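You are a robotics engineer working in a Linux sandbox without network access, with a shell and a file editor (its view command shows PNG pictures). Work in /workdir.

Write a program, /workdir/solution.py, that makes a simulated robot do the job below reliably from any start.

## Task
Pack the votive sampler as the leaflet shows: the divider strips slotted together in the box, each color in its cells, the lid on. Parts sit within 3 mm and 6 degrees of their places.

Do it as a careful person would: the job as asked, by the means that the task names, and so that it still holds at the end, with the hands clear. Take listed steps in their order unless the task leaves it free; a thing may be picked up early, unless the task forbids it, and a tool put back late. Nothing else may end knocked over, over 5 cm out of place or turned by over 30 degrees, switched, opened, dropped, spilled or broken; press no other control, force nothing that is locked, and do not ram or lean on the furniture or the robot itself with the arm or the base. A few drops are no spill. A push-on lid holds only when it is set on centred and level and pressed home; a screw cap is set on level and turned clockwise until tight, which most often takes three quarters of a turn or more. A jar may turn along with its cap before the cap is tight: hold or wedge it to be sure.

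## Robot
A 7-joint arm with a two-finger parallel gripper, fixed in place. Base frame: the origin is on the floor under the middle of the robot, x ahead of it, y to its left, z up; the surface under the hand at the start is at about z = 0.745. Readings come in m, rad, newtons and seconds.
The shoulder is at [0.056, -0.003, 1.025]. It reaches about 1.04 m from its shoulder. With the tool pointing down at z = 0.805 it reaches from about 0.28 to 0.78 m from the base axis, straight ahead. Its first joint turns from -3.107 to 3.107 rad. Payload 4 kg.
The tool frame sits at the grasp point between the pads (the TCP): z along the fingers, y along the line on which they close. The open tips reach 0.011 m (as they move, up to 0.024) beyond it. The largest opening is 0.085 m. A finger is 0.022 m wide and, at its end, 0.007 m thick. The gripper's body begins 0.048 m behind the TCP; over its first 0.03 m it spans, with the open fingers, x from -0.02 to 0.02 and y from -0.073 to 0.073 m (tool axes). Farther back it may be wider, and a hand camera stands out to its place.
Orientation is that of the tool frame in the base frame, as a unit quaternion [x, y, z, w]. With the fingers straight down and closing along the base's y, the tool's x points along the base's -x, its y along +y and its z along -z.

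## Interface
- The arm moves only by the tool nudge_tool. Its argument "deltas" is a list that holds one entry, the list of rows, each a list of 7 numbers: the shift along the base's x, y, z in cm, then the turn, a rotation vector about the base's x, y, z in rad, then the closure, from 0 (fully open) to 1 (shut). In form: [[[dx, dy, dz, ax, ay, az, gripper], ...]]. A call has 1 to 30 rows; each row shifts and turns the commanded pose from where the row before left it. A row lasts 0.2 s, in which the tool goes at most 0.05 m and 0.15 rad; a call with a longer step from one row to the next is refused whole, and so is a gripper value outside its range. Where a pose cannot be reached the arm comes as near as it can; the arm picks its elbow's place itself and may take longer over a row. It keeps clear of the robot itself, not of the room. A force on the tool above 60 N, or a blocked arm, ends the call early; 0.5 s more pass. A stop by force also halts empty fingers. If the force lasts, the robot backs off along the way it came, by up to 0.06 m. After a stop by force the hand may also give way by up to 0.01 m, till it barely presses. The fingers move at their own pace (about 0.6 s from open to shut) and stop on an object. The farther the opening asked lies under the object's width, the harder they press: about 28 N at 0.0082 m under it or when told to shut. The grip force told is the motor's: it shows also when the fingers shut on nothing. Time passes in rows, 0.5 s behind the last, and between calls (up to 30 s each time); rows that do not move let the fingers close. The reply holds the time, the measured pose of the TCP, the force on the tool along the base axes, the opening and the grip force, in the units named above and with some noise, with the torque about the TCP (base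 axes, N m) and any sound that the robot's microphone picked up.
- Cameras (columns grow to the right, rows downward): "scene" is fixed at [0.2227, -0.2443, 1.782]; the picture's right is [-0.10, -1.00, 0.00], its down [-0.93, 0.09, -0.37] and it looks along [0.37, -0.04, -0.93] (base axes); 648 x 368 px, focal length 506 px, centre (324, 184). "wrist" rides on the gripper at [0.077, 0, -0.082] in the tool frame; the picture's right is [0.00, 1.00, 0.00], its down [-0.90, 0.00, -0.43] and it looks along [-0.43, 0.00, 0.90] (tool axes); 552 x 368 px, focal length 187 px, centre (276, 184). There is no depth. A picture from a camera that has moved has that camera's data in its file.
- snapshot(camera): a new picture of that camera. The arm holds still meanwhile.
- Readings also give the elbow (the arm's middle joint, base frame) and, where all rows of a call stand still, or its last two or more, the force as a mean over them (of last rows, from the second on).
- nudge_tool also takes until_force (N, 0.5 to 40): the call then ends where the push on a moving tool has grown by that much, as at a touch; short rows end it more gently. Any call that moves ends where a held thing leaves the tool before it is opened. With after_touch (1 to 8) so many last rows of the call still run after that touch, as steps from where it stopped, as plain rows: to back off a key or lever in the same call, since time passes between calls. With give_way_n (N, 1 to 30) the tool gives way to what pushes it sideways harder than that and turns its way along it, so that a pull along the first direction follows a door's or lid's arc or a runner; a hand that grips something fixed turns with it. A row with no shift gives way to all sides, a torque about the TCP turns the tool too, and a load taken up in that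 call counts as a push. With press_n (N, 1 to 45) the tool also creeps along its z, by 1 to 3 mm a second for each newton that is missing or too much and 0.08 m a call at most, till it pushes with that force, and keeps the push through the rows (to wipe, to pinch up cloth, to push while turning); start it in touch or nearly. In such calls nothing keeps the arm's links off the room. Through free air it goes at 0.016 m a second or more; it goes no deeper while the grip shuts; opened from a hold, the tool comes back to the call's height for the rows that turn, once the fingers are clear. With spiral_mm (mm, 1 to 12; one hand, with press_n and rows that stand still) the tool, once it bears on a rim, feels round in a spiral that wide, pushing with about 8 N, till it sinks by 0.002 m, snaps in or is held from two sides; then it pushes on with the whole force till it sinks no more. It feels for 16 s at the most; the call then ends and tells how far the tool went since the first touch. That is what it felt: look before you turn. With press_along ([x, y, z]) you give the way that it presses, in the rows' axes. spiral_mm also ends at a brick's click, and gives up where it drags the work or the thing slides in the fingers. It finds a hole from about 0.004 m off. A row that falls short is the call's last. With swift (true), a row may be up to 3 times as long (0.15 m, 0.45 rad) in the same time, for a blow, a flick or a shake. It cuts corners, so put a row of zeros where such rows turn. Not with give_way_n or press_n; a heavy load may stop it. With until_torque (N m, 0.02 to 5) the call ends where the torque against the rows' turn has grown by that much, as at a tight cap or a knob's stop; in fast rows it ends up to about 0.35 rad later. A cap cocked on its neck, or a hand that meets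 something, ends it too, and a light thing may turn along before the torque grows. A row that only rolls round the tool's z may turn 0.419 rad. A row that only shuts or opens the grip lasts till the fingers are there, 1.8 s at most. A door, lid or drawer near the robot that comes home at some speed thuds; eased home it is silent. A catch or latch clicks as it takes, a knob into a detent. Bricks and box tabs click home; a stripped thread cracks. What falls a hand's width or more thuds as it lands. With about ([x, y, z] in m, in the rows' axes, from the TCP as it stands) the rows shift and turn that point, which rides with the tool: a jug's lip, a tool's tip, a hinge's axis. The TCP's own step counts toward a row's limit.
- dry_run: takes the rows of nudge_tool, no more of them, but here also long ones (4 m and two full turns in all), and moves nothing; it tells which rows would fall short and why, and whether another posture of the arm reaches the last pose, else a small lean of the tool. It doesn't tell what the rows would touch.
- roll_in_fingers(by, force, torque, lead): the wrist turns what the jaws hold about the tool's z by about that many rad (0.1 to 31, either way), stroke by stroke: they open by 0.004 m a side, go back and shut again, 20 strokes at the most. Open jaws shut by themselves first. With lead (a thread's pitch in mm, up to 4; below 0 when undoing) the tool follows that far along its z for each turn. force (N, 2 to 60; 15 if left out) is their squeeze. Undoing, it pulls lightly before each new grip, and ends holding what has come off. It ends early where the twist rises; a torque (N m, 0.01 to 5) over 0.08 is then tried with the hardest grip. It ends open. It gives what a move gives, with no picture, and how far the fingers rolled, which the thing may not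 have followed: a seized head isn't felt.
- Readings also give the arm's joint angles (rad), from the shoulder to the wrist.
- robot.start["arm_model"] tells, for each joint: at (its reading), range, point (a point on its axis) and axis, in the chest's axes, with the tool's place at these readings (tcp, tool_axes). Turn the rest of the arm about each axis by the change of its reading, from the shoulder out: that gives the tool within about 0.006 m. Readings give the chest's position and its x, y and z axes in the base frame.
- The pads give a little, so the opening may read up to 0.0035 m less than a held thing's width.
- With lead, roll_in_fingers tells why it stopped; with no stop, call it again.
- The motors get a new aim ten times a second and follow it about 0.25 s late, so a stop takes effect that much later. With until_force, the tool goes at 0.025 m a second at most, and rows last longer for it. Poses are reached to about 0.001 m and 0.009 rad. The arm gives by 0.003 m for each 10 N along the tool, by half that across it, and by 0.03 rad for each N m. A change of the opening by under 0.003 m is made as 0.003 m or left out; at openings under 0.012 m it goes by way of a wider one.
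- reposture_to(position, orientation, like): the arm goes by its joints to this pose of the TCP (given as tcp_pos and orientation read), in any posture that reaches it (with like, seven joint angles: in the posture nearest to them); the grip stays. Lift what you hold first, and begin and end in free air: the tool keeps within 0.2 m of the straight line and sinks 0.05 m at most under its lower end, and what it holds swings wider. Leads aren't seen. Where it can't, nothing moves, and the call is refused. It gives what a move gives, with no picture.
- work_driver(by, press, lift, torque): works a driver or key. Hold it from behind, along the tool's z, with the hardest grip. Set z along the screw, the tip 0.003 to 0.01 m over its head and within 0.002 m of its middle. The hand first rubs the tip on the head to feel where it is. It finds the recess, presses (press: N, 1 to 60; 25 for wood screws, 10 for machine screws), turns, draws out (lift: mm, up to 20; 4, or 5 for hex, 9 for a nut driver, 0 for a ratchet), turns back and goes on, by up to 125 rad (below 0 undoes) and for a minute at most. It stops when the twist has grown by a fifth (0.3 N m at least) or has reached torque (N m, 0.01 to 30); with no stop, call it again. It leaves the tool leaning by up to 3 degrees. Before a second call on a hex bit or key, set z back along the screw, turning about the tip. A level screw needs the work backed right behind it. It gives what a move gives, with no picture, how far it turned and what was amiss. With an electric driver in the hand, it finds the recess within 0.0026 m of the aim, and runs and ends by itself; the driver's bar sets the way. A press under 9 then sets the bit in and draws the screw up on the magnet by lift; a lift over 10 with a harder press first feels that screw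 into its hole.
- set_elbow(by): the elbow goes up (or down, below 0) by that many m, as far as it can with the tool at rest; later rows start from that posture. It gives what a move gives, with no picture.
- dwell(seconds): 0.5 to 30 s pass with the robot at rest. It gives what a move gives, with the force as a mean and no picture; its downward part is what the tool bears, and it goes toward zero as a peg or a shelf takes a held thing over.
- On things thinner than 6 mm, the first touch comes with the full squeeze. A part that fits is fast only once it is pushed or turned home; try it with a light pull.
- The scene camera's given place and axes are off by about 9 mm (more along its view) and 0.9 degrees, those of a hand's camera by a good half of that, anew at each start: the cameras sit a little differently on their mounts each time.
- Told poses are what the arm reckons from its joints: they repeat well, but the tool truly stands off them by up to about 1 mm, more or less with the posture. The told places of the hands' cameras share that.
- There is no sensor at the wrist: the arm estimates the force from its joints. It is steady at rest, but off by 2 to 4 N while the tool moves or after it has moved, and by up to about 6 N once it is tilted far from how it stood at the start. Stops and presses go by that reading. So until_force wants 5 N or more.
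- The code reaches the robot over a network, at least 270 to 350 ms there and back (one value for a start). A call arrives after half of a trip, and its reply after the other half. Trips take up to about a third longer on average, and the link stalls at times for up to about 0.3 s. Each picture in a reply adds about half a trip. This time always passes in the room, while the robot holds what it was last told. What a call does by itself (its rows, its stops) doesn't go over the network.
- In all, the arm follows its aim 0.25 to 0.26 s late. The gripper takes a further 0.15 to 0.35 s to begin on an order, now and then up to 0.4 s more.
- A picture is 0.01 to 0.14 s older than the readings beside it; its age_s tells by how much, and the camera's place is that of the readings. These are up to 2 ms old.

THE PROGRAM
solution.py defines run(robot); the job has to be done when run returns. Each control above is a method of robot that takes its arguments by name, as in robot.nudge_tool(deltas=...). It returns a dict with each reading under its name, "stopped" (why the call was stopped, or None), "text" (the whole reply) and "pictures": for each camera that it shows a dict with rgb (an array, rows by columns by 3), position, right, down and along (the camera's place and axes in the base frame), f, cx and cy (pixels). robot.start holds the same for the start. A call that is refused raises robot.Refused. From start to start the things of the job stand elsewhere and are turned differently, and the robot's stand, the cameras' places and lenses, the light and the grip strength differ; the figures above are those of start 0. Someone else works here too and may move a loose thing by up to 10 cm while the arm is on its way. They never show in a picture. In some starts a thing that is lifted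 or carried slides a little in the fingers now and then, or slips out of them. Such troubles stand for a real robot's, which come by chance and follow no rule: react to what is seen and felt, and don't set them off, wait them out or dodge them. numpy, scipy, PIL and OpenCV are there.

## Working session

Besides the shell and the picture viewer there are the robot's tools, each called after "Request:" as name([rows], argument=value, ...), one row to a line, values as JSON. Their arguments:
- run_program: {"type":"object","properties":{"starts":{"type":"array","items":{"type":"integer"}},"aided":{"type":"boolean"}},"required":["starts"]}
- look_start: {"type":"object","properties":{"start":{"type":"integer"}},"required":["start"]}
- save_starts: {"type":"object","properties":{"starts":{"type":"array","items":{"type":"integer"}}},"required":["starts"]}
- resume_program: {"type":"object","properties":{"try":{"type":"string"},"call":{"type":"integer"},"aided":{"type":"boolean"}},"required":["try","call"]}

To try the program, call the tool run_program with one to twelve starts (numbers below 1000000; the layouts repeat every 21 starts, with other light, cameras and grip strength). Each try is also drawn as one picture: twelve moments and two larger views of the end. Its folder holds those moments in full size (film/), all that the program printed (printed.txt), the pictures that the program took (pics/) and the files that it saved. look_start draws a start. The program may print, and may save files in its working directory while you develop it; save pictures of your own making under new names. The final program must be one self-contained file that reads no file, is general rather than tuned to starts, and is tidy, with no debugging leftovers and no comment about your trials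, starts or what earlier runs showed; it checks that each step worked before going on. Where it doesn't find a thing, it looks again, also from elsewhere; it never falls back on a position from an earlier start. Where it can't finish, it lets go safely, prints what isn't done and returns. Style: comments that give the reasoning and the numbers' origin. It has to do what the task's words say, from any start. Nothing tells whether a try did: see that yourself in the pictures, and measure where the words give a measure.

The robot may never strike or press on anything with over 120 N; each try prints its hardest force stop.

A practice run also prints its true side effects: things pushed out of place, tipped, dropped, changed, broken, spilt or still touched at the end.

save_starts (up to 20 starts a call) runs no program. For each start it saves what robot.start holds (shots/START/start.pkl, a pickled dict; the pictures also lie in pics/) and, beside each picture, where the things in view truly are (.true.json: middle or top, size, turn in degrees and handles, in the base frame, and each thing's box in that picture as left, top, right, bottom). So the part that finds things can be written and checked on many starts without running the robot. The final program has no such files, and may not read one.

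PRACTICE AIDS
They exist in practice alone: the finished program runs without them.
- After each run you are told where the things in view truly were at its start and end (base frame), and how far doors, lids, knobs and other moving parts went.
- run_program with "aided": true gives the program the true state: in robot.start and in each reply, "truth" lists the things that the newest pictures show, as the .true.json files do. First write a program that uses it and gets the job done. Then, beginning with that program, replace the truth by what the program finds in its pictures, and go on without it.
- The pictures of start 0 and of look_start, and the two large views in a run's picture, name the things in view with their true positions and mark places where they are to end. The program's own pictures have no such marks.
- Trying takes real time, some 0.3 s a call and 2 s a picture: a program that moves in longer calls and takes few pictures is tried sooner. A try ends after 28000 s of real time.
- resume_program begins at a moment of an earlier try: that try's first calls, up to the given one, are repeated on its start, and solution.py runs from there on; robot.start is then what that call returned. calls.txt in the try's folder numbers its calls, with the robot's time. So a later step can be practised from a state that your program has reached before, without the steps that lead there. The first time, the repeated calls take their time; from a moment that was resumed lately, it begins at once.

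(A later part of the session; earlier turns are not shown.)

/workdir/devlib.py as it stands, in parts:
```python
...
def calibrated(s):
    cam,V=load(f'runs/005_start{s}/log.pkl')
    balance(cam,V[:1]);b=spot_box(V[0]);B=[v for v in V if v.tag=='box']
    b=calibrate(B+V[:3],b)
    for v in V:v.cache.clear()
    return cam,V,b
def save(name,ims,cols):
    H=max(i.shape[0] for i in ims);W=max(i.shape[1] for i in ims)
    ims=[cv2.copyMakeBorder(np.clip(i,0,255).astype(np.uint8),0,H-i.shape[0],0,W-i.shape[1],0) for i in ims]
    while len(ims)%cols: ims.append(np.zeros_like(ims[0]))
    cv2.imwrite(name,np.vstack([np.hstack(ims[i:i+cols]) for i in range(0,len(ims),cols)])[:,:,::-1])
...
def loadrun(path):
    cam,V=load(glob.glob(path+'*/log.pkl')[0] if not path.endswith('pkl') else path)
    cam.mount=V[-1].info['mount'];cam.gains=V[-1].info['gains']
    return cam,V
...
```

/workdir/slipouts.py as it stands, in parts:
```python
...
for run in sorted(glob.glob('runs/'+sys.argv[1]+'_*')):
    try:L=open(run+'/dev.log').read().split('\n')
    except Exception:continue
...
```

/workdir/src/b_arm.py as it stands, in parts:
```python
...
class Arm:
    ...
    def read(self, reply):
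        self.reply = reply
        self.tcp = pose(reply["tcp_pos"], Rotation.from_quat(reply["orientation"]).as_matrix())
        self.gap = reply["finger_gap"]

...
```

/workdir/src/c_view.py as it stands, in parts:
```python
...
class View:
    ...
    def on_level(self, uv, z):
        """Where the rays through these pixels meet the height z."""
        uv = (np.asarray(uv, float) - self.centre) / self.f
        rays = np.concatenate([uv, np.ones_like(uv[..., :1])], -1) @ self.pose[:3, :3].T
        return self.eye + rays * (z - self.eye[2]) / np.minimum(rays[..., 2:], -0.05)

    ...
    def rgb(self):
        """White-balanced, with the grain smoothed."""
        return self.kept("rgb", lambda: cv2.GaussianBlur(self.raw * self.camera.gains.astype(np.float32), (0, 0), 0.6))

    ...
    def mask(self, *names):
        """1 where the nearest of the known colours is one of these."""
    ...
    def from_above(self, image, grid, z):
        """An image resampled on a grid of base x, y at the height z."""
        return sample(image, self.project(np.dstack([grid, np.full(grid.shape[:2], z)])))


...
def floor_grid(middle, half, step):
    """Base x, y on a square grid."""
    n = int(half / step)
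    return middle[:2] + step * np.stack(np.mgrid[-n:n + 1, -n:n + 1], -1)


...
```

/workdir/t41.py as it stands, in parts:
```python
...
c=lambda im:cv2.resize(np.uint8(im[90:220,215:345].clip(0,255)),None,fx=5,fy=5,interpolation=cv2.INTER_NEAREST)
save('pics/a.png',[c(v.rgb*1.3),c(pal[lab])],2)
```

Request:
run_program(starts=[116,1001,1002,1004,1007], aided=true)

```text
start 116: the program ran to its end; ended at 287 s after 159 calls; force stops 0; side effects: none; picture: runs/025_start116/film.png
truly, at the start (base frame, m): brown divider strip middle [0.615, -0.228, 0.768], turned 0.0 degrees; white divider strip middle [0.615, -0.261, 0.768], turned 0.0 degrees; brown divider strip middle [0.615, -0.294, 0.768], turned 0.0 degrees; white divider strip middle [0.615, -0.327, 0.768], turned 0.0 degrees; pink votive middle [0.492, 0.022, 0.779], turned 145.0 degrees; pink votive middle [0.588, 0.113, 0.779], turned -173.0 degrees; pink votive middle [0.589, 0.232, 0.779], turned -65.0 degrees; green votive middle [0.44, 0.102, 0.77], turned 100.0 degrees; green votive middle [0.728, -0.046, 0.779], turned 21.0 degrees; green votive middle [0.748, 0.205, 0.779], turned -5.0 degrees; purple votive middle [0.516, 0.237, 0.779], turned -83.0 degrees; purple votive middle [0.74, 0.027, 0.779], turned 43.0 degrees; purple votive middle [0.666, 0.086, 0.779], turned -66.0 degrees; window lid middle [0.547, -0.506, 0.792], turned 28.0 degrees; sampler box middle [0.58, -0.11, 0.771], turned -90.0 degrees; sampler packing board middle [0.625, -0.11, 0.754], turned -90.0 degrees
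truly, at the end (base frame, m): brown divider strip middle [0.616, -0.165, 0.789], turned 26.0 degrees; white divider strip middle [0.577, -0.085, 0.772], turned 0.0 degrees; brown divider strip middle [0.552, -0.11, 0.772], turned 90.0 degrees; white divider strip middle [0.577, -0.135, 0.791], turned 0.0 degrees; pink votive middle [0.492, 0.022, 0.779], turned 144.0 degrees; pink votive middle [0.588, 0.113, 0.779], turned -173.0 degrees; pink votive middle [0.589, 0.232, 0.779], turned -66.0 degrees; green votive middle [0.44, 0.102, 0.77], turned 100.0 degrees; green votive middle [0.728, -0.046, 0.779], turned 21.0 degrees; green votive middle [0.748, 0.205, 0.779], turned -5.0 degrees; purple votive middle [0.516, 0.237, 0.779], turned -83.0 degrees; purple votive middle [0.74, 0.027, 0.779], turned 43.0 degrees; purple votive middle [0.666, 0.086, 0.779], turned -67.0 degrees; window lid middle [0.547, -0.506, 0.792], turned 28.0 degrees; sampler box middle [0.577, -0.11, 0.771], turned -90.0 degrees; sampler packing board middle [0.625, -0.11, 0.754], turned -90.0 degrees
drop 0.003 at 41
place_strip 43 it slipped out of the fingers
drop 0.003 at 66
place_strip 68 it slipped out of the fingers
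drop 0.003 at 92
drop 0.003 at 111
place_strip 154 the white strip does not sit in its place
The sampler is packed.

start 1001: the program ran to its end; ended at 280 s after 163 calls; force stops 0; side effects: none; picture: runs/025_start1001/film.png
truly, at the start (base frame, m): brown divider strip middle [0.615, -0.228, 0.768], turned 0.0 degrees; white divider strip middle [0.615, -0.261, 0.768], turned 0.0 degrees; brown divider strip middle [0.615, -0.294, 0.768], turned 0.0 degrees; white divider strip middle [0.615, -0.327, 0.768], turned 0.0 degrees; pink votive middle [0.46, 0.066, 0.77], turned 4.0 degrees; pink votive middle [0.725, -0.058, 0.779], turned 60.0 degrees; pink votive middle [0.607, 0.148, 0.779], turned 120.0 degrees; green votive middle [0.53, 0.147, 0.779], turned 131.0 degrees; green votive middle [0.69, 0.025, 0.779], turned -90.0 degrees; green votive middle [0.818, 0.21, 0.765], turned -82.0 degrees; purple votive middle [0.613, 0.255, 0.779], turned 126.0 degrees; purple votive middle [0.622, 0.043, 0.779], turned -180.0 degrees; purple votive middle [0.69, 0.1, 0.779], turned -90.0 degrees; window lid middle [0.591, -0.485, 0.794], turned 174.0 degrees; sampler box middle [0.58, -0.11, 0.771], turned -90.0 degrees; sampler packing board middle [0.625, -0.11, 0.754], turned -90.0 degrees
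truly, at the end (base frame, m): brown divider strip middle [0.605, -0.124, 0.775], turned 108.0 degrees; white divider strip middle [0.613, -0.269, 0.764], turned 9.0 degrees; brown divider strip middle [0.634, -0.224, 0.761], turned 27.0 degrees; white divider strip middle [0.617, -0.299, 0.777], turned 0.0 degrees; pink votive middle [0.46, 0.066, 0.77], turned 4.0 degrees; pink votive middle [0.725, -0.058, 0.779], turned 59.0 degrees; pink votive middle [0.607, 0.148, 0.779], turned 120.0 degrees; green votive middle [0.53, 0.147, 0.779], turned 131.0 degrees; green votive middle [0.69, 0.025, 0.779], turned -90.0 degrees; green votive middle [0.818, 0.21, 0.765], turned -82.0 degrees; purple votive middle [0.613, 0.255, 0.779], turned 126.0 degrees; purple votive middle [0.622, 0.043, 0.779], turned -180.0 degrees; purple votive middle [0.69, 0.1, 0.779], turned -90.0 degrees; window lid middle [0.591, -0.485, 0.794], turned 174.0 degrees; sampler box middle [0.563, -0.135, 0.771], turned -79.0 degrees; sampler packing board middle [0.625, -0.11, 0.754], turned -90.0 degrees
drop 0.003 at 39
place_strip 41 it slipped out of the fingers
drop 0.003 at 60
place_strip 62 it slipped out of the fingers
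drop 0.003 at 86
place_strip 133 the strip does not go in
drop 0.003 at 155
place_strip 157 it slipped out of the fingers
The sampler is packed.

start 1002: the program ran to its end; ended at 267 s after 148 calls; force stops 0; side effects: none; picture: runs/025_start1002/film.png
truly, at the start (base frame, m): brown divider strip middle [0.665, -0.228, 0.768], turned 0.0 degrees; white divider strip middle [0.665, -0.261, 0.768], turned 0.0 degrees; brown divider strip middle [0.665, -0.294, 0.768], turned 0.0 degrees; white divider strip middle [0.665, -0.327, 0.768], turned 0.0 degrees; pink votive middle [0.656, 0.238, 0.779], turned -137.0 degrees; pink votive middle [0.637, 0.082, 0.779], turned 4.0 degrees; pink votive middle [0.572, 0.273, 0.779], turned -98.0 degrees; green votive middle [0.559, 0.089, 0.779], turned 48.0 degrees; green votive middle [0.78, -0.14, 0.779], turned 115.0 degrees; green votive middle [0.773, 0.181, 0.779], turned -91.0 degrees; purple votive middle [0.368, 0.143, 0.77], turned -33.0 degrees; purple votive middle [0.665, 0.025, 0.779], turned -90.0 degrees; purple votive middle [0.74, 0.1, 0.779], turned -90.0 degrees; window lid middle [0.624, -0.527, 0.794], turned -111.0 degrees; sampler box middle [0.63, -0.11, 0.771], turned -90.0 degrees; sampler packing board middle [0.675, -0.11, 0.754], turned -90.0 degrees
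truly, at the end (base frame, m): brown divider strip middle [0.655, -0.11, 0.772], turned 90.0 degrees; white divider strip middle [0.631, -0.086, 0.798], turned 0.0 degrees; brown divider strip middle [0.604, -0.093, 0.788], turned 89.0 degrees; white divider strip middle [0.63, -0.135, 0.79], turned 0.0 degrees; pink votive middle [0.656, 0.238, 0.779], turned -137.0 degrees; pink votive middle [0.637, 0.082, 0.779], turned 4.0 degrees; pink votive middle [0.572, 0.273, 0.779], turned -98.0 degrees; green votive middle [0.559, 0.089, 0.779], turned 48.0 degrees; green votive middle [0.78, -0.14, 0.779], turned 115.0 degrees; green votive middle [0.773, 0.181, 0.779], turned -91.0 degrees; purple votive middle [0.368, 0.143, 0.77], turned -33.0 degrees; purple votive middle [0.665, 0.025, 0.779], turned -90.0 degrees; purple votive middle [0.74, 0.1, 0.779], turned -90.0 degrees; window lid middle [0.624, -0.527, 0.794], turned -111.0 degrees; sampler box middle [0.63, -0.11, 0.771], turned -90.0 degrees; sampler packing board middle [0.675, -0.11, 0.754], turned -90.0 degrees
drop 0.003 at 61
place_strip 63 it slipped out of the fingers
drop 0.003 at 81
place_strip 83 a pose was out of reach
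drop 0.003 at 99
place_strip 113 the white strip does not sit in its place
place_strip 143 the white strip does not sit in its place
The sampler is packed.

start 1004: the program ran to its end; ended at 256 s after 137 calls; force stops 0; side effects: none; picture: runs/025_start1004/film.png
truly, at the start (base frame, m): brown divider strip middle [0.615, -0.278, 0.768], turned 0.0 degrees; white divider strip middle [0.615, -0.311, 0.768], turned 0.0 degrees; brown divider strip middle [0.615, -0.344, 0.768], turned 0.0 degrees; white divider strip middle [0.615, -0.377, 0.768], turned 0.0 degrees; pink votive middle [0.442, 0.088, 0.77], turned 91.0 degrees; pink votive middle [0.665, 0.035, 0.779], turned -95.0 degrees; pink votive middle [0.569, 0.138, 0.779], turned 53.0 degrees; green votive middle [0.648, 0.098, 0.779], turned -79.0 degrees; green votive middle [0.714, -0.145, 0.779], turned 2.0 degrees; green votive middle [0.701, 0.175, 0.779], turned 117.0 degrees; purple votive middle [0.344, 0.051, 0.77], turned 127.0 degrees; purple votive middle [0.615, -0.025, 0.779], turned -90.0 degrees; purple votive middle [0.729, 0.037, 0.779], turned -169.0 degrees; window lid middle [0.606, -0.559, 0.794], turned -101.0 degrees; sampler box middle [0.58, -0.16, 0.771], turned -90.0 degrees; sampler packing board middle [0.625, -0.16, 0.754], turned -90.0 degrees
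truly, at the end (base frame, m): brown divider strip middle [0.63, -0.262, 0.761], turned 21.0 degrees; white divider strip middle [0.579, -0.135, 0.772], turned 0.0 degrees; brown divider strip middle [0.555, -0.16, 0.772], turned 90.0 degrees; white divider strip middle [0.579, -0.185, 0.772], turned 0.0 degrees; pink votive middle [0.442, 0.088, 0.77], turned 91.0 degrees; pink votive middle [0.665, 0.035, 0.779], turned -95.0 degrees; pink votive middle [0.569, 0.138, 0.779], turned 53.0 degrees; green votive middle [0.648, 0.098, 0.779], turned -79.0 degrees; green votive middle [0.714, -0.145, 0.779], turned 2.0 degrees; green votive middle [0.701, 0.175, 0.779], turned 117.0 degrees; purple votive middle [0.344, 0.051, 0.77], turned 127.0 degrees; purple votive middle [0.615, -0.025, 0.779], turned -90.0 degrees; purple votive middle [0.729, 0.037, 0.779], turned -169.0 degrees; window lid middle [0.606, -0.559, 0.794], turned -101.0 degrees; sampler box middle [0.58, -0.16, 0.771], turned -90.0 degrees; sampler packing board middle [0.625, -0.16, 0.754], turned -90.0 degrees
drop 0.003 at 53
place_strip 55 it slipped out of the fingers
drop 0.003 at 103
drop 0.003 at 128
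The sampler is packed.

start 1007: the program ran to its end; ended at 229 s after 120 calls; force stops 0; side effects: none; picture: runs/025_start1007/film.png
truly, at the start (base frame, m): brown divider strip middle [0.615, -0.328, 0.768], turned 0.0 degrees; white divider strip middle [0.615, -0.361, 0.768], turned 0.0 degrees; brown divider strip middle [0.615, -0.394, 0.768], turned 0.0 degrees; white divider strip middle [0.615, -0.427, 0.768], turned 0.0 degrees; pink votive middle [0.511, -0.062, 0.779], turned 1.0 degrees; pink votive middle [0.607, -0.06, 0.779], turned -131.0 degrees; pink votive middle [0.555, 0.081, 0.779], turned 91.0 degrees; green votive middle [0.629, 0.099, 0.779], turned -133.0 degrees; green votive middle [0.702, -0.055, 0.779], turned 80.0 degrees; green votive middle [0.816, 0.127, 0.765], turned -94.0 degrees; purple votive middle [0.374, 0.063, 0.77], turned 141.0 degrees; purple votive middle [0.741, -0.199, 0.779], turned 158.0 degrees; purple votive middle [0.711, 0.005, 0.779], turned 92.0 degrees; window lid middle [0.579, -0.605, 0.794], turned 36.0 degrees; sampler box middle [0.58, -0.21, 0.771], turned -90.0 degrees; sampler packing board middle [0.625, -0.21, 0.754], turned -90.0 degrees
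truly, at the end (base frame, m): brown divider strip middle [0.614, -0.328, 0.768], turned 0.0 degrees; white divider strip middle [0.58, -0.159, 0.77], turned -6.0 degrees; brown divider strip middle [0.557, -0.213, 0.775], turned 73.0 degrees; white divider strip middle [0.58, -0.233, 0.792], turned -2.0 degrees; pink votive middle [0.511, -0.062, 0.779], turned 1.0 degrees; pink votive middle [0.607, -0.06, 0.779], turned -131.0 degrees; pink votive middle [0.555, 0.081, 0.779], turned 91.0 degrees; green votive middle [0.629, 0.099, 0.779], turned -133.0 degrees; green votive middle [0.702, -0.055, 0.779], turned 80.0 degrees; green votive middle [0.816, 0.127, 0.765], turned -94.0 degrees; purple votive middle [0.374, 0.063, 0.77], turned 141.0 degrees; purple votive middle [0.741, -0.199, 0.779], turned 158.0 degrees; purple votive middle [0.711, 0.005, 0.779], turned 92.0 degrees; window lid middle [0.579, -0.605, 0.794], turned 36.0 degrees; sampler box middle [0.58, -0.21, 0.771], turned -90.0 degrees; sampler packing board middle [0.625, -0.21, 0.754], turned -90.0 degrees
drop 0.003 at 40
place_strip 42 it slipped out of the fingers
drop 0.003 at 64
place_strip 66 it slipped out of the fingers
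drop 0.003 at 85
place_strip 87 a pose was out of reach
place_strip 114 the white strip does not sit in its place
The sampler is packed.
```

```bash
cd /workdir && cat > lands.py <<'E'
from devlib import *
ims=[]
for run in sorted(glob.glob('runs/'+sys.argv[1]+'_*')):
    cam,V=loadrun(run+'/log.pkl');L=open(run+'/dev.log').read().split('\n')
    import re
    for i,l in enumerate(L):
        if l.strip()=='DROP':
            n=next((int(re.search(r'look v(\d+)',m)[1]) for m in L[i:] if 'look v' in m and 'look_at' in m),None)
            if n is None:continue
            v=V[n];b=[t for t in v.truth if 'sampler box' in t['name']]
            c=np.array(b[0]['centre'])+[0,-.06,0] if b else v.on_level(v.centre,.78)
            g=floor_grid(c,.16,.001)[::-1,::-1];im=np.uint8(np.clip(v.from_above(v.rgb,g,.78)*1.25,0,255)).copy()
            cv2.putText(im,'%s v%d'%(run.split('start')[1],n),(3,14),0,.5,(255,255,0));ims.append(im)
save('pics/a.png',ims,5)
E
python lands.py 025
```

```text
(no output)
```

View /workdir/pics/a.png

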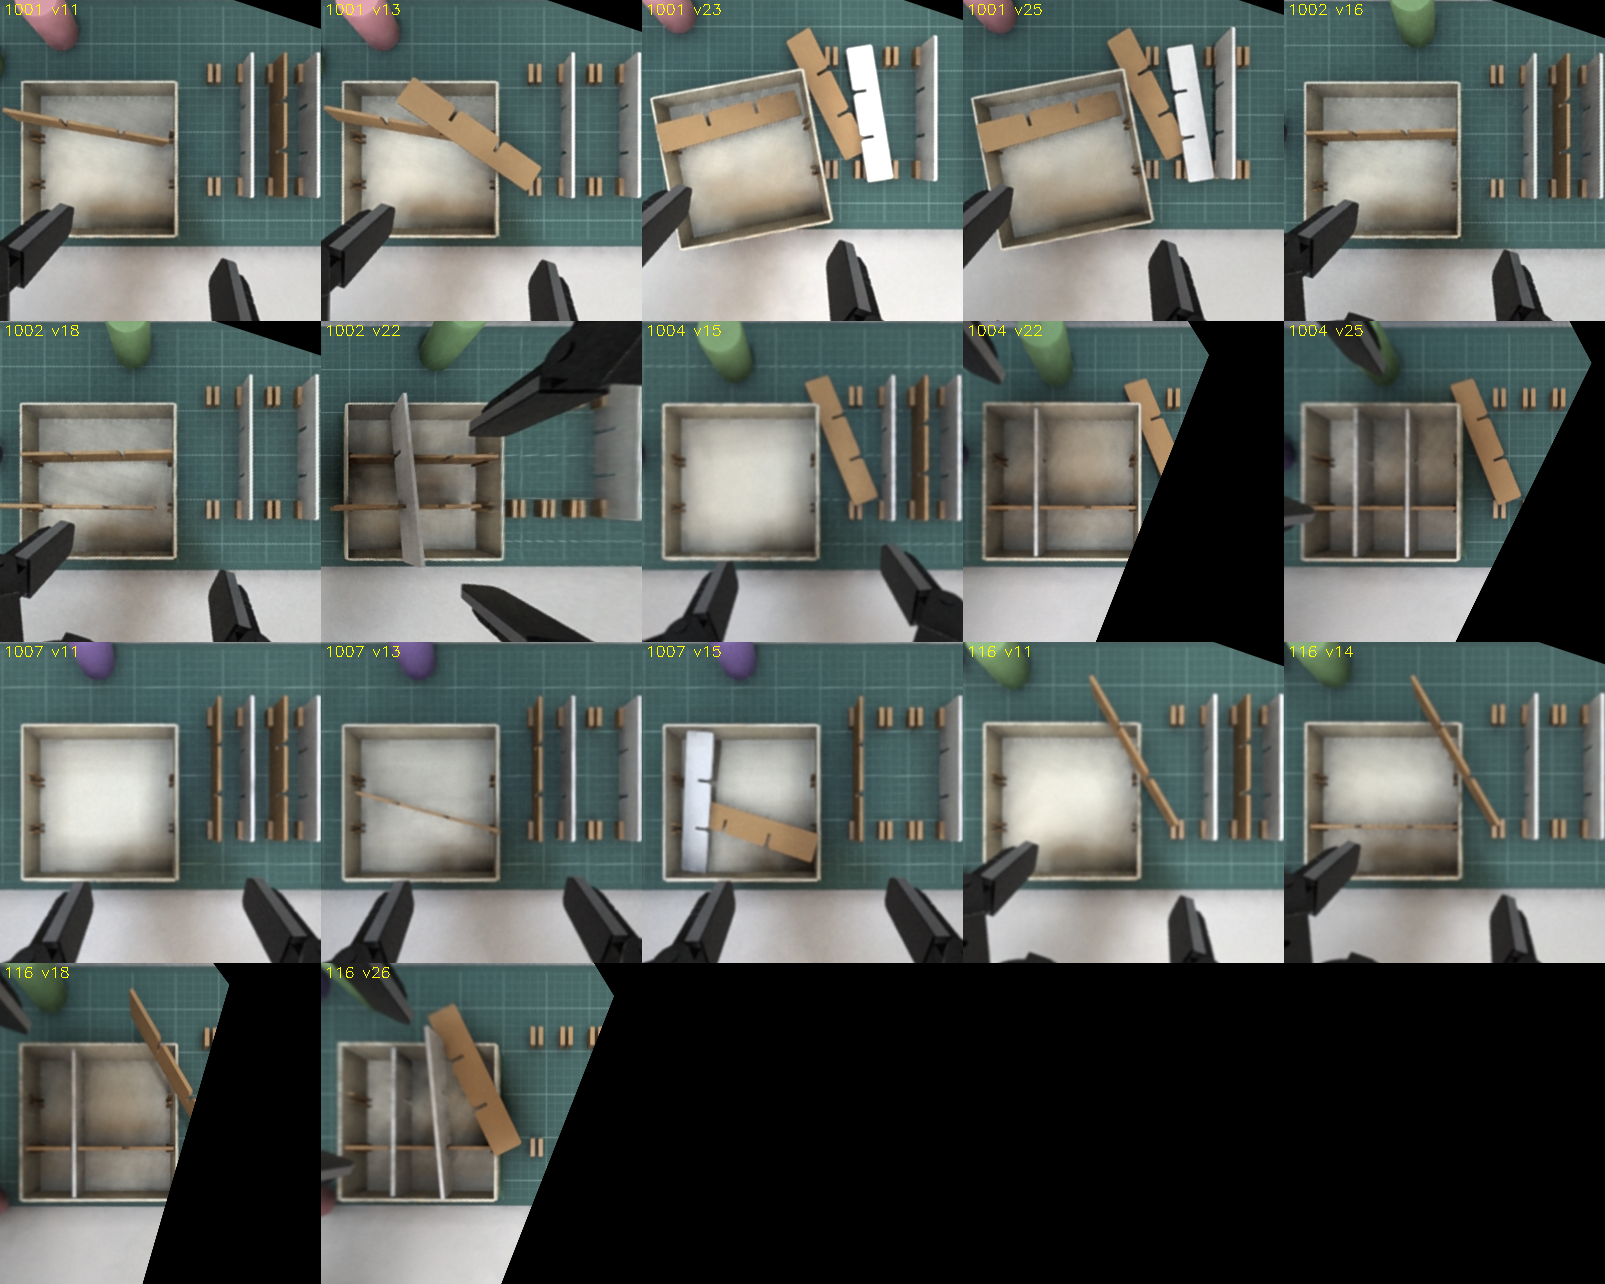

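```bash
cd /workdir && cat > t44.py <<'E'
from devlib import *
ims=[]
for run,n in (('1002',22),('1004',25),('116',26),('1007',15),('1001',13)):
    cam,V=loadrun('runs/025_start'+run+'/log.pkl');v=V[n]
    b=[t for t in v.truth if 'sampler box' in t['name']];c=np.array(b[0]['centre'])+[0,-.04,0]
    g=floor_grid(c,.13,.0008)[::-1,::-1]
    f=lambda im:v.from_above(np.float32(im),g,.78)
    br=np.log((v.rgb[...,2]+4)/(v.rgb[...,0]+4))
    col=cv2.applyColorMap(np.uint8(np.clip((f(br)+.3)/.4*255,0,255)),cv2.COLORMAP_JET)[...,::-1]
    ims.append([f(v.rgb)*1.25,col,np.dstack([f(v.mask('brown')),f(v.mask('white')),f(v.mask('cream'))*.5])*255])
save('pics/a.png',[r[k] for k in range(3) for r in ims],5)
print([t for t in v.truth if 'strip' in t['name']][0])
E
python t44.py
```

```text
{'name': 'brown divider strip', 'centre': [0.609, -0.106, 0.787], 'size': [0.146, 0.003, 0.028], 'yaw': 82.0, 'tilt': 14, 'foot_top_z': [0.758, 0.816]}
```

View /workdir/pics/a.png

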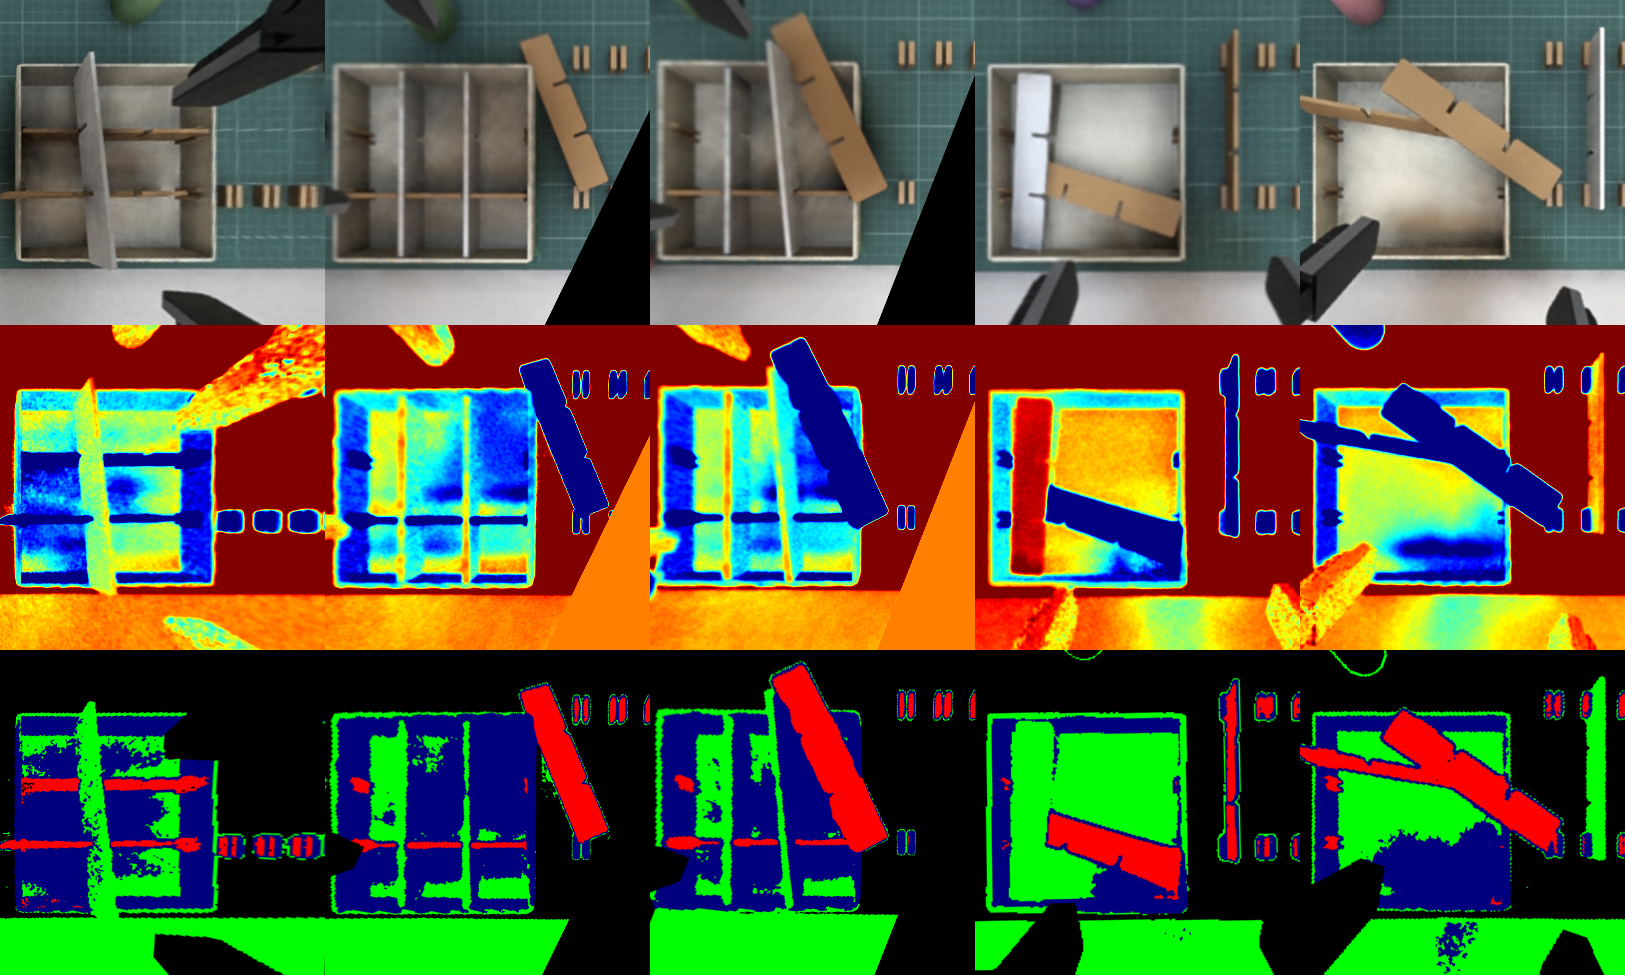

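```bash
cd /workdir && ls && wc -l src/* && cat build.sh && cat src/a_geom* src/b_arm*
```

```text
__pycache__
at.sh
ba0.py
ba1.py
base.py
build.sh
dbuild.sh
dev_collect.py
dev_drop.py
dev_land.py
dev_tail.py
devlib.py
ed.py
h0.npy
h1.npy
iksim.py
judge.py
lands.py
lg.sh
m2.py
mc.py
mc2.sh
mcw.py
meas.py
mont.py
o1.npy
pics
runs
sh.py
shots
show.py
site0.pkl
slides.py
slipouts.py
solution.py
solution_dev_010.py
src
src_v0
src_v1
src_v2
src_v3
src_v4
start0
survey.py
t1.py
t10.py
t11.py
t12.py
t13.py
t14.py
t15.py
t16.py
t17.py
t18.py
t19.py
t2.py
t20.py
t21.py
t22.py
t23.py
t24.py
t25.py
t26.py
t27.py
t28.py
t29.py
t3.py
t30.py
t31.py
t32.py
t33.py
t4.py
t40.py
t41.py
t42.py
t43.py
t44.py
t5.py
t6.py
t7.py
t8.py
t9.py
util.py
  222 src/a_geom.py
   77 src/b_arm.py
  206 src/c_view.py
   78 src/d_box.py
   87 src/e_strip.py
  114 src/f_votive.py
   41 src/g_lid.py
   62 src/h_site.py
   70 src/i_scene.py
  162 src/j_plan.py
  482 src/k_job.py
 1601 total
#!/bin/bash
cd /workdir
if [ "$1" = final ]; then cat src/*.py > solution.py; else cat src/*.py $2 dev_tail.py > solution.py; fi
python -m py_compile solution.py && wc -l solution.py
"""Pack the votive sampler: four divider strips, nine votives, the lid.

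Everything is located with the wrist camera, whose seat on the gripper is
calibrated on the box at the outset. Lengths are in metres and angles in
degrees unless a name says otherwise; a pose is a 4 x 4 matrix.
"""
from contextlib import suppress
from functools import lru_cache, partial
from itertools import product

import cv2
import numpy as np
from scipy.spatial.transform import Rotation

MM = 1e-3
UP = np.array([0.0, 0.0, 1.0])

# The leaflet, for a box whose label faces the robot: the brown strips run
# parallel to the label, the white ones across; then the votives go in row by
# row from the back, each row listed from left to right.
LEAFLET = (("pink", "green", "purple"),
           ("purple", "pink", "green"),
           ("green", "purple", "pink"))

# Sizes of the kit, measured in rectified close-ups. The box's frame lies in the
# middle of its rim, with x away from the robot and z up.
RIM_Z = 0.788                 # only a first guess: the calibration measures it
FLOOR, BOARD, TABLE = -30 * MM, -34 * MM, -43 * MM    # heights under the rim
BOX_IN, BOX_TOP, BOX_OUT = 73.5 * MM, 75 * MM, 76.5 * MM   # half widths: inside, flat of the rim, outside
RIM_BEVEL = 3.5 * MM          # depth of the chamfer round the outside of the rim
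PITCH = 50 * MM               # from cell to cell, and from divider to divider
STRIP_HALF, STRIP_THICK, STRIP_HIGH = 73 * MM, 3 * MM, 28 * MM
R_FOOT, R_TOP, VOTIVE_HIGH, WICK = 19.9 * MM, 21 * MM, 47.3 * MM, 8 * MM
LID_HALF, WINDOW_HALF, RIBBON_HALF = 80.5 * MM, 68.5 * MM, 7.2 * MM
LID_HIGH, KNOB_HIGH, KNOB_R = 60 * MM, 20 * MM, 11 * MM

# The arm, from its joint model.
SHOULDER = np.array([0.06, 0.0, 1.025])
UPPER_ARM, FOREARM, WRIST_TO_TCP = 0.421, 0.314, 0.3095
FULL_GAP = 85 * MM
CAMERA_SEAT = np.array([0.077, 0.0, -0.082])
FINGERS_DOWN = np.diag([1.0, -1.0, -1.0])


class Retry(Exception):
    """A step did not work: the job looks again and repeats it."""


# ---------------------------------------------------------------- geometry

def unit(v):
    return v / np.linalg.norm(v, axis=-1, keepdims=True)


def wrap(angle, period=360.0):
    return (angle + period / 2) % period - period / 2


def pose(p=(0, 0, 0), R=None):
    T = np.eye(4)
    T[:3, 3] = p
    if R is not None:
        T[:3, :3] = R
    return T


def turn(axis, angle):
    return Rotation.from_euler(axis, angle, degrees=True).as_matrix()


def twist(v):
    """The pose made of a shift v[:3] and a rotation vector v[3:] (rad)."""
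    return pose(v[:3], Rotation.from_rotvec(v[3:6]).as_matrix())


def inv(T):
    return pose(-T[:3, :3].T @ T[:3, 3], T[:3, :3].T)


def apply(T, points):
    return np.asarray(points, float) @ T[:3, :3].T + T[:3, 3]


def shifted(T, d):
    return pose(T[:3, 3] + d, T[:3, :3])


def at_height(T, z):
    return shifted(T, (z - T[2, 3]) * UP)


def misfit(A, B):
    """Distance and angle between two poses."""
    angle = Rotation.from_matrix(A[:3, :3].T @ B[:3, :3]).magnitude()
    return np.linalg.norm(A[:3, 3] - B[:3, 3]), np.degrees(angle)


def blend(A, B, share):
    """The pose that lies `share` of the way from A to B."""
    step = inv(A) @ B
    return A @ twist(share * np.r_[step[:3, 3], Rotation.from_matrix(step[:3, :3]).as_rotvec()])


def bearing(v):
    return np.degrees(np.arctan2(v[1], v[0]))


def outward(point):
    """The heading that leads away from the robot at a point."""
    return bearing(point - SHOULDER)


def lean(axis):
    """Angle of a direction from the vertical."""
    return np.degrees(np.arccos(np.clip(axis[2], -1, 1)))


def hand(heading, tilt=0.0, roll=0.0):
    """Tool axes with the camera's side toward `heading`; `tilt` swings the
    fingertips from straight down toward that side, about the closing line."""
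    return turn("ZYX", [heading, -tilt, roll]) @ FINGERS_DOWN


def hand_angles(T):
    """The inverse of hand(). The last joint's stop lies where the camera faces
    the robot, so the heading is counted from the direction away from it."""
    R = T[:3, :3] @ FINGERS_DOWN
    away = outward(T[:3, 3])
    return np.array([away + wrap(bearing(R[:, 0]) - away), 90 - lean(R[:, 0]), bearing(R[2, :0:-1])])


def wrist(T):
    """The middle of the wrist, from the shoulder."""
    return T[:3, 3] - WRIST_TO_TCP * T[:3, 2] - SHOULDER


def between(A, B, count):
    """Poses from A (left out) to B. The wrist goes round the robot on an arc, which keeps it in reach,
    the TCP rises evenly, and the hand turns the way that the last joint allows."""
    ends = [[np.hypot(*wrist(T)[:2]), bearing(wrist(T)), T[2, 3], *hand_angles(T)] for T in (A, B)]
    poses = []
    for radius, direction, z, *angles in np.linspace(*ends, count + 1)[1:]:
        R = hand(*angles)
        poses.append(at_height(pose(SHOULDER + radius * turn("z", direction)[:, 0] + WRIST_TO_TCP * R[:, 2], R), z))
    return poses


def spaced(A, B, length, angle):
    """The way from A to B in steps no longer than `length` and `angle`."""
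    rough = np.array([A, *between(A, B, 8)])[:, :3, 3]
    longest = np.linalg.norm(np.diff(rough, axis=0), axis=1).max()
    return between(A, B, int(max(8 * longest / length, np.abs(hand_angles(B) - hand_angles(A)).sum() / angle)) + 1)


def wrist_bend(T):
    """With the elbow up: how far the hand is bent down from the forearm's line, and how far to the side."""
    arm = wrist(T)
    d = np.linalg.norm(arm)
    along = min((UPPER_ARM ** 2 - FOREARM ** 2 + d * d) / (2 * d), UPPER_ARM)
    elbow = along * arm / d + np.sqrt(UPPER_ARM ** 2 - along ** 2) * unit(UP - arm[2] * arm / d ** 2)
    forearm, left = unit(arm - elbow), unit(np.cross(UP, arm))
    down, ahead, side = np.array([np.cross(left, forearm), forearm, left]) @ T[:3, 2]
    return np.degrees([np.arctan2(down, ahead), np.arcsin(abs(side))])


def reachable(T, slack=0.0):
    """Whether the arm takes this pose, elbow up, well inside its joint ranges.
    A `slack` of 1 gives 12 mm and 5 degrees more, for poses that are only passed through."""
    arm, give = wrist(T), 12 * MM * slack
    # Folded, the arm spans 0.25 m; stretched, 0.735 m.
    if not 0.31 - give < np.linalg.norm(arm) < 0.715 + give or np.hypot(*arm[:2]) < 0.26 - give:
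        return False
    # A hand that points sideways makes the elbow swing far out, the sooner the straighter the wrist is.
    bend, side = wrist_bend(T)
    return (bend < 105 + 5 * slack and side < 8 + 5 * slack + np.clip(bend, 2, 22)
            and abs(hand_angles(T)[0] - outward(T[:3, 3])) < 140)


def eased(T):
    """The pose with the hand tilted toward upright until it can be turned freely: wrist bent down, and little to the side."""
    heading, tilt, roll = hand_angles(T)
    for share in np.linspace(1, 0, 11):
        P = pose(T[:3, 3], hand(heading, share * tilt, share * roll))
        bend, side = wrist_bend(P)
        if bend > 20 and side < 15 and reachable(P, 1):
            return P
    return T


def tip_reach(gap):
    """How far the fingertips stand beyond the TCP; they swing on 57 mm links."""
    return 24 * MM - 57 * MM * (1 - np.sqrt(1 - ((gap / 2 - 5 * MM) / (57 * MM)) ** 2))


def gripper_parts(gap):
    """Fingers and linkages as prisms in the tool frame: (half width in x, outline in y, z)."""
    a, tip = gap / 2, tip_reach(gap)
    knuckle = tip - 37.5 * MM
    finger = [(a, tip), (a + 7 * MM, tip), (a + 14 * MM, knuckle), (a, knuckle)]
    linkage = [(a + MM, knuckle), (a + 15 * MM, knuckle), (a + 31 * MM, tip - 55 * MM),
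               (62 * MM + a / 4, -78 * MM), (5 * MM, -78 * MM)]
    return [(width, np.array(outline) * [side, 1])
            for side in (1, -1) for width, outline in ((11 * MM, finger), (18 * MM, linkage))]


@lru_cache
def hand_shape(gap):
    """The hand as balls (x, y, z, radius) in the tool frame; on the fingers they shrink to points."""
    balls = [(0, 0, -0.085, 0.038)] + [(0, 0, z, 0.048) for z in np.arange(-0.12, -0.33, -0.03)]
    balls += [(0.085, y, -0.097, 0.024) for y in (-0.03, 0, 0.03)] + [(0.05, 0, -0.11, 0.03)]      # the camera
    for width, outline in gripper_parts(gap):
        for a, b in zip(outline, np.roll(outline, -1, 0)):
            edge = np.linspace(a, b, int(np.linalg.norm(b - a) / (7 * MM)) + 1, endpoint=False)
            balls += [(x, y, z, 0) for x in np.linspace(-width, width, 5) for y, z in edge]
    return np.array(balls)


def camera_at(eye, heading, tilt):
    """The tool pose that puts the wrist camera at `eye`."""
    R = hand(heading, tilt)
    return pose(eye - R @ CAMERA_SEAT, R)


# --------------------------------------------------------------------- arm

class Arm:
    """Absolute moves on top of the robot's relative rows."""

    def __init__(self, robot):
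        self.robot = robot
        self.camera = Camera()
        self.closure = 0.0
        self.read(robot.start)
        self.aim = self.tcp         # where the robot is believed to be commanded

    def read(self, reply):
        self.reply = reply
        self.tcp = pose(reply["tcp_pos"], Rotation.from_quat(reply["orientation"]).as_matrix())
        self.gap = reply["finger_gap"]

    def move(self, goal, speed=0.2, touch=None):
        """Go to a pose; with `touch` (N), stop at such a push. Tells whether it was reached."""
        # A row lasts 0.2 s and may turn by 8.6 degrees.
        path = [self.aim] + spaced(self.aim, goal, 0.2 * speed, 8)
        rows = [[*map(float, (B - A)[:3, 3] * 100), *map(float, Rotation.from_matrix(B[:3, :3] @ A[:3, :3].T).as_rotvec()),
                 self.closure] for A, B in zip(path, path[1:])]
        options = {"until_force": touch} if touch else {}
        for k in range(0, len(rows), 30):
            self.read(self.robot.nudge_tool(deltas=[rows[k:k + 30]], **options))
            if self.reply["stopped"]:
                self.aim = self.tcp
                return False
        off, turned = misfit(self.tcp, goal)
        # Friction leaves up to a millimetre; more means that the command has ended elsewhere.
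        self.aim = self.tcp if off > 1.5 * MM or turned > 1 else blend(goal, self.tcp, 0.2)
        return off < 5 * MM and turned < 2.5

    def settle(self, goal):
        """Go to a pose in free air, and once more if it was missed by more than friction explains."""
        for _ in range(2):
            arrived = self.move(goal, speed=0.1)
            if misfit(self.tcp, goal)[0] < 0.7 * MM:
                break
            self.aim = blend(self.aim, self.tcp, 0.5)
        return arrived

    def grip(self, gap):
        """Drive the fingers to an opening (0 shuts them hard); tells where they stopped."""
        self.closure = float(np.clip(1 - gap / FULL_GAP, 0, 1))
        self.read(self.robot.nudge_tool(deltas=[[[0, 0, 0, 0, 0, 0, self.closure]] * 2]))
        return self.gap

    def raise_elbow(self):
        """Over many moves the elbow drifts to the side, toward the walls: bring it back over the arm's line."""
        left = unit(np.cross(UP, wrist(self.tcp)))
        if abs((self.reply["elbow"] - SHOULDER) @ left) > 0.08 and wrist_bend(self.tcp)[0] > 15:
            self.read(self.robot.set_elbow(by=0.3))
            self.aim = self.tcp

    def reposture(self, goal):
        """Go to a pose by the joints, in the plain posture: elbow up, neither shoulder nor wrist turned over."""
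        plain = [float(np.radians(outward(goal[:3, 3]))), 0.1, 0, 2.1, 0, 0.3, 0]
        self.read(self.robot.reposture_to(position=goal[:3, 3].tolist(), like=plain,
                                          orientation=Rotation.from_matrix(goal[:3, :3]).as_quat().tolist()))
        self.aim = self.tcp

    def untwist(self, spot):
        """Near its straight position the wrist may turn over, and its joints then run into
        their stops. If so, take the plain posture again, in free air at `spot`."""
        if abs(self.reply["joint angles"][4]) > np.radians(100):
            self.move(at_height(self.aim, spot[2]))
            self.move(eased(self.aim))
            self.move(pose(spot, hand(outward(spot), 10)))
            # With the wrist nearly straight, turning it back hardly swings the tool.
            self.reposture(pose(spot, hand(outward(spot), 35)))

    def look(self):
        return View(self.robot.snapshot(camera="wrist")["pictures"]["wrist"], self.tcp, self.gap, self.camera)
```

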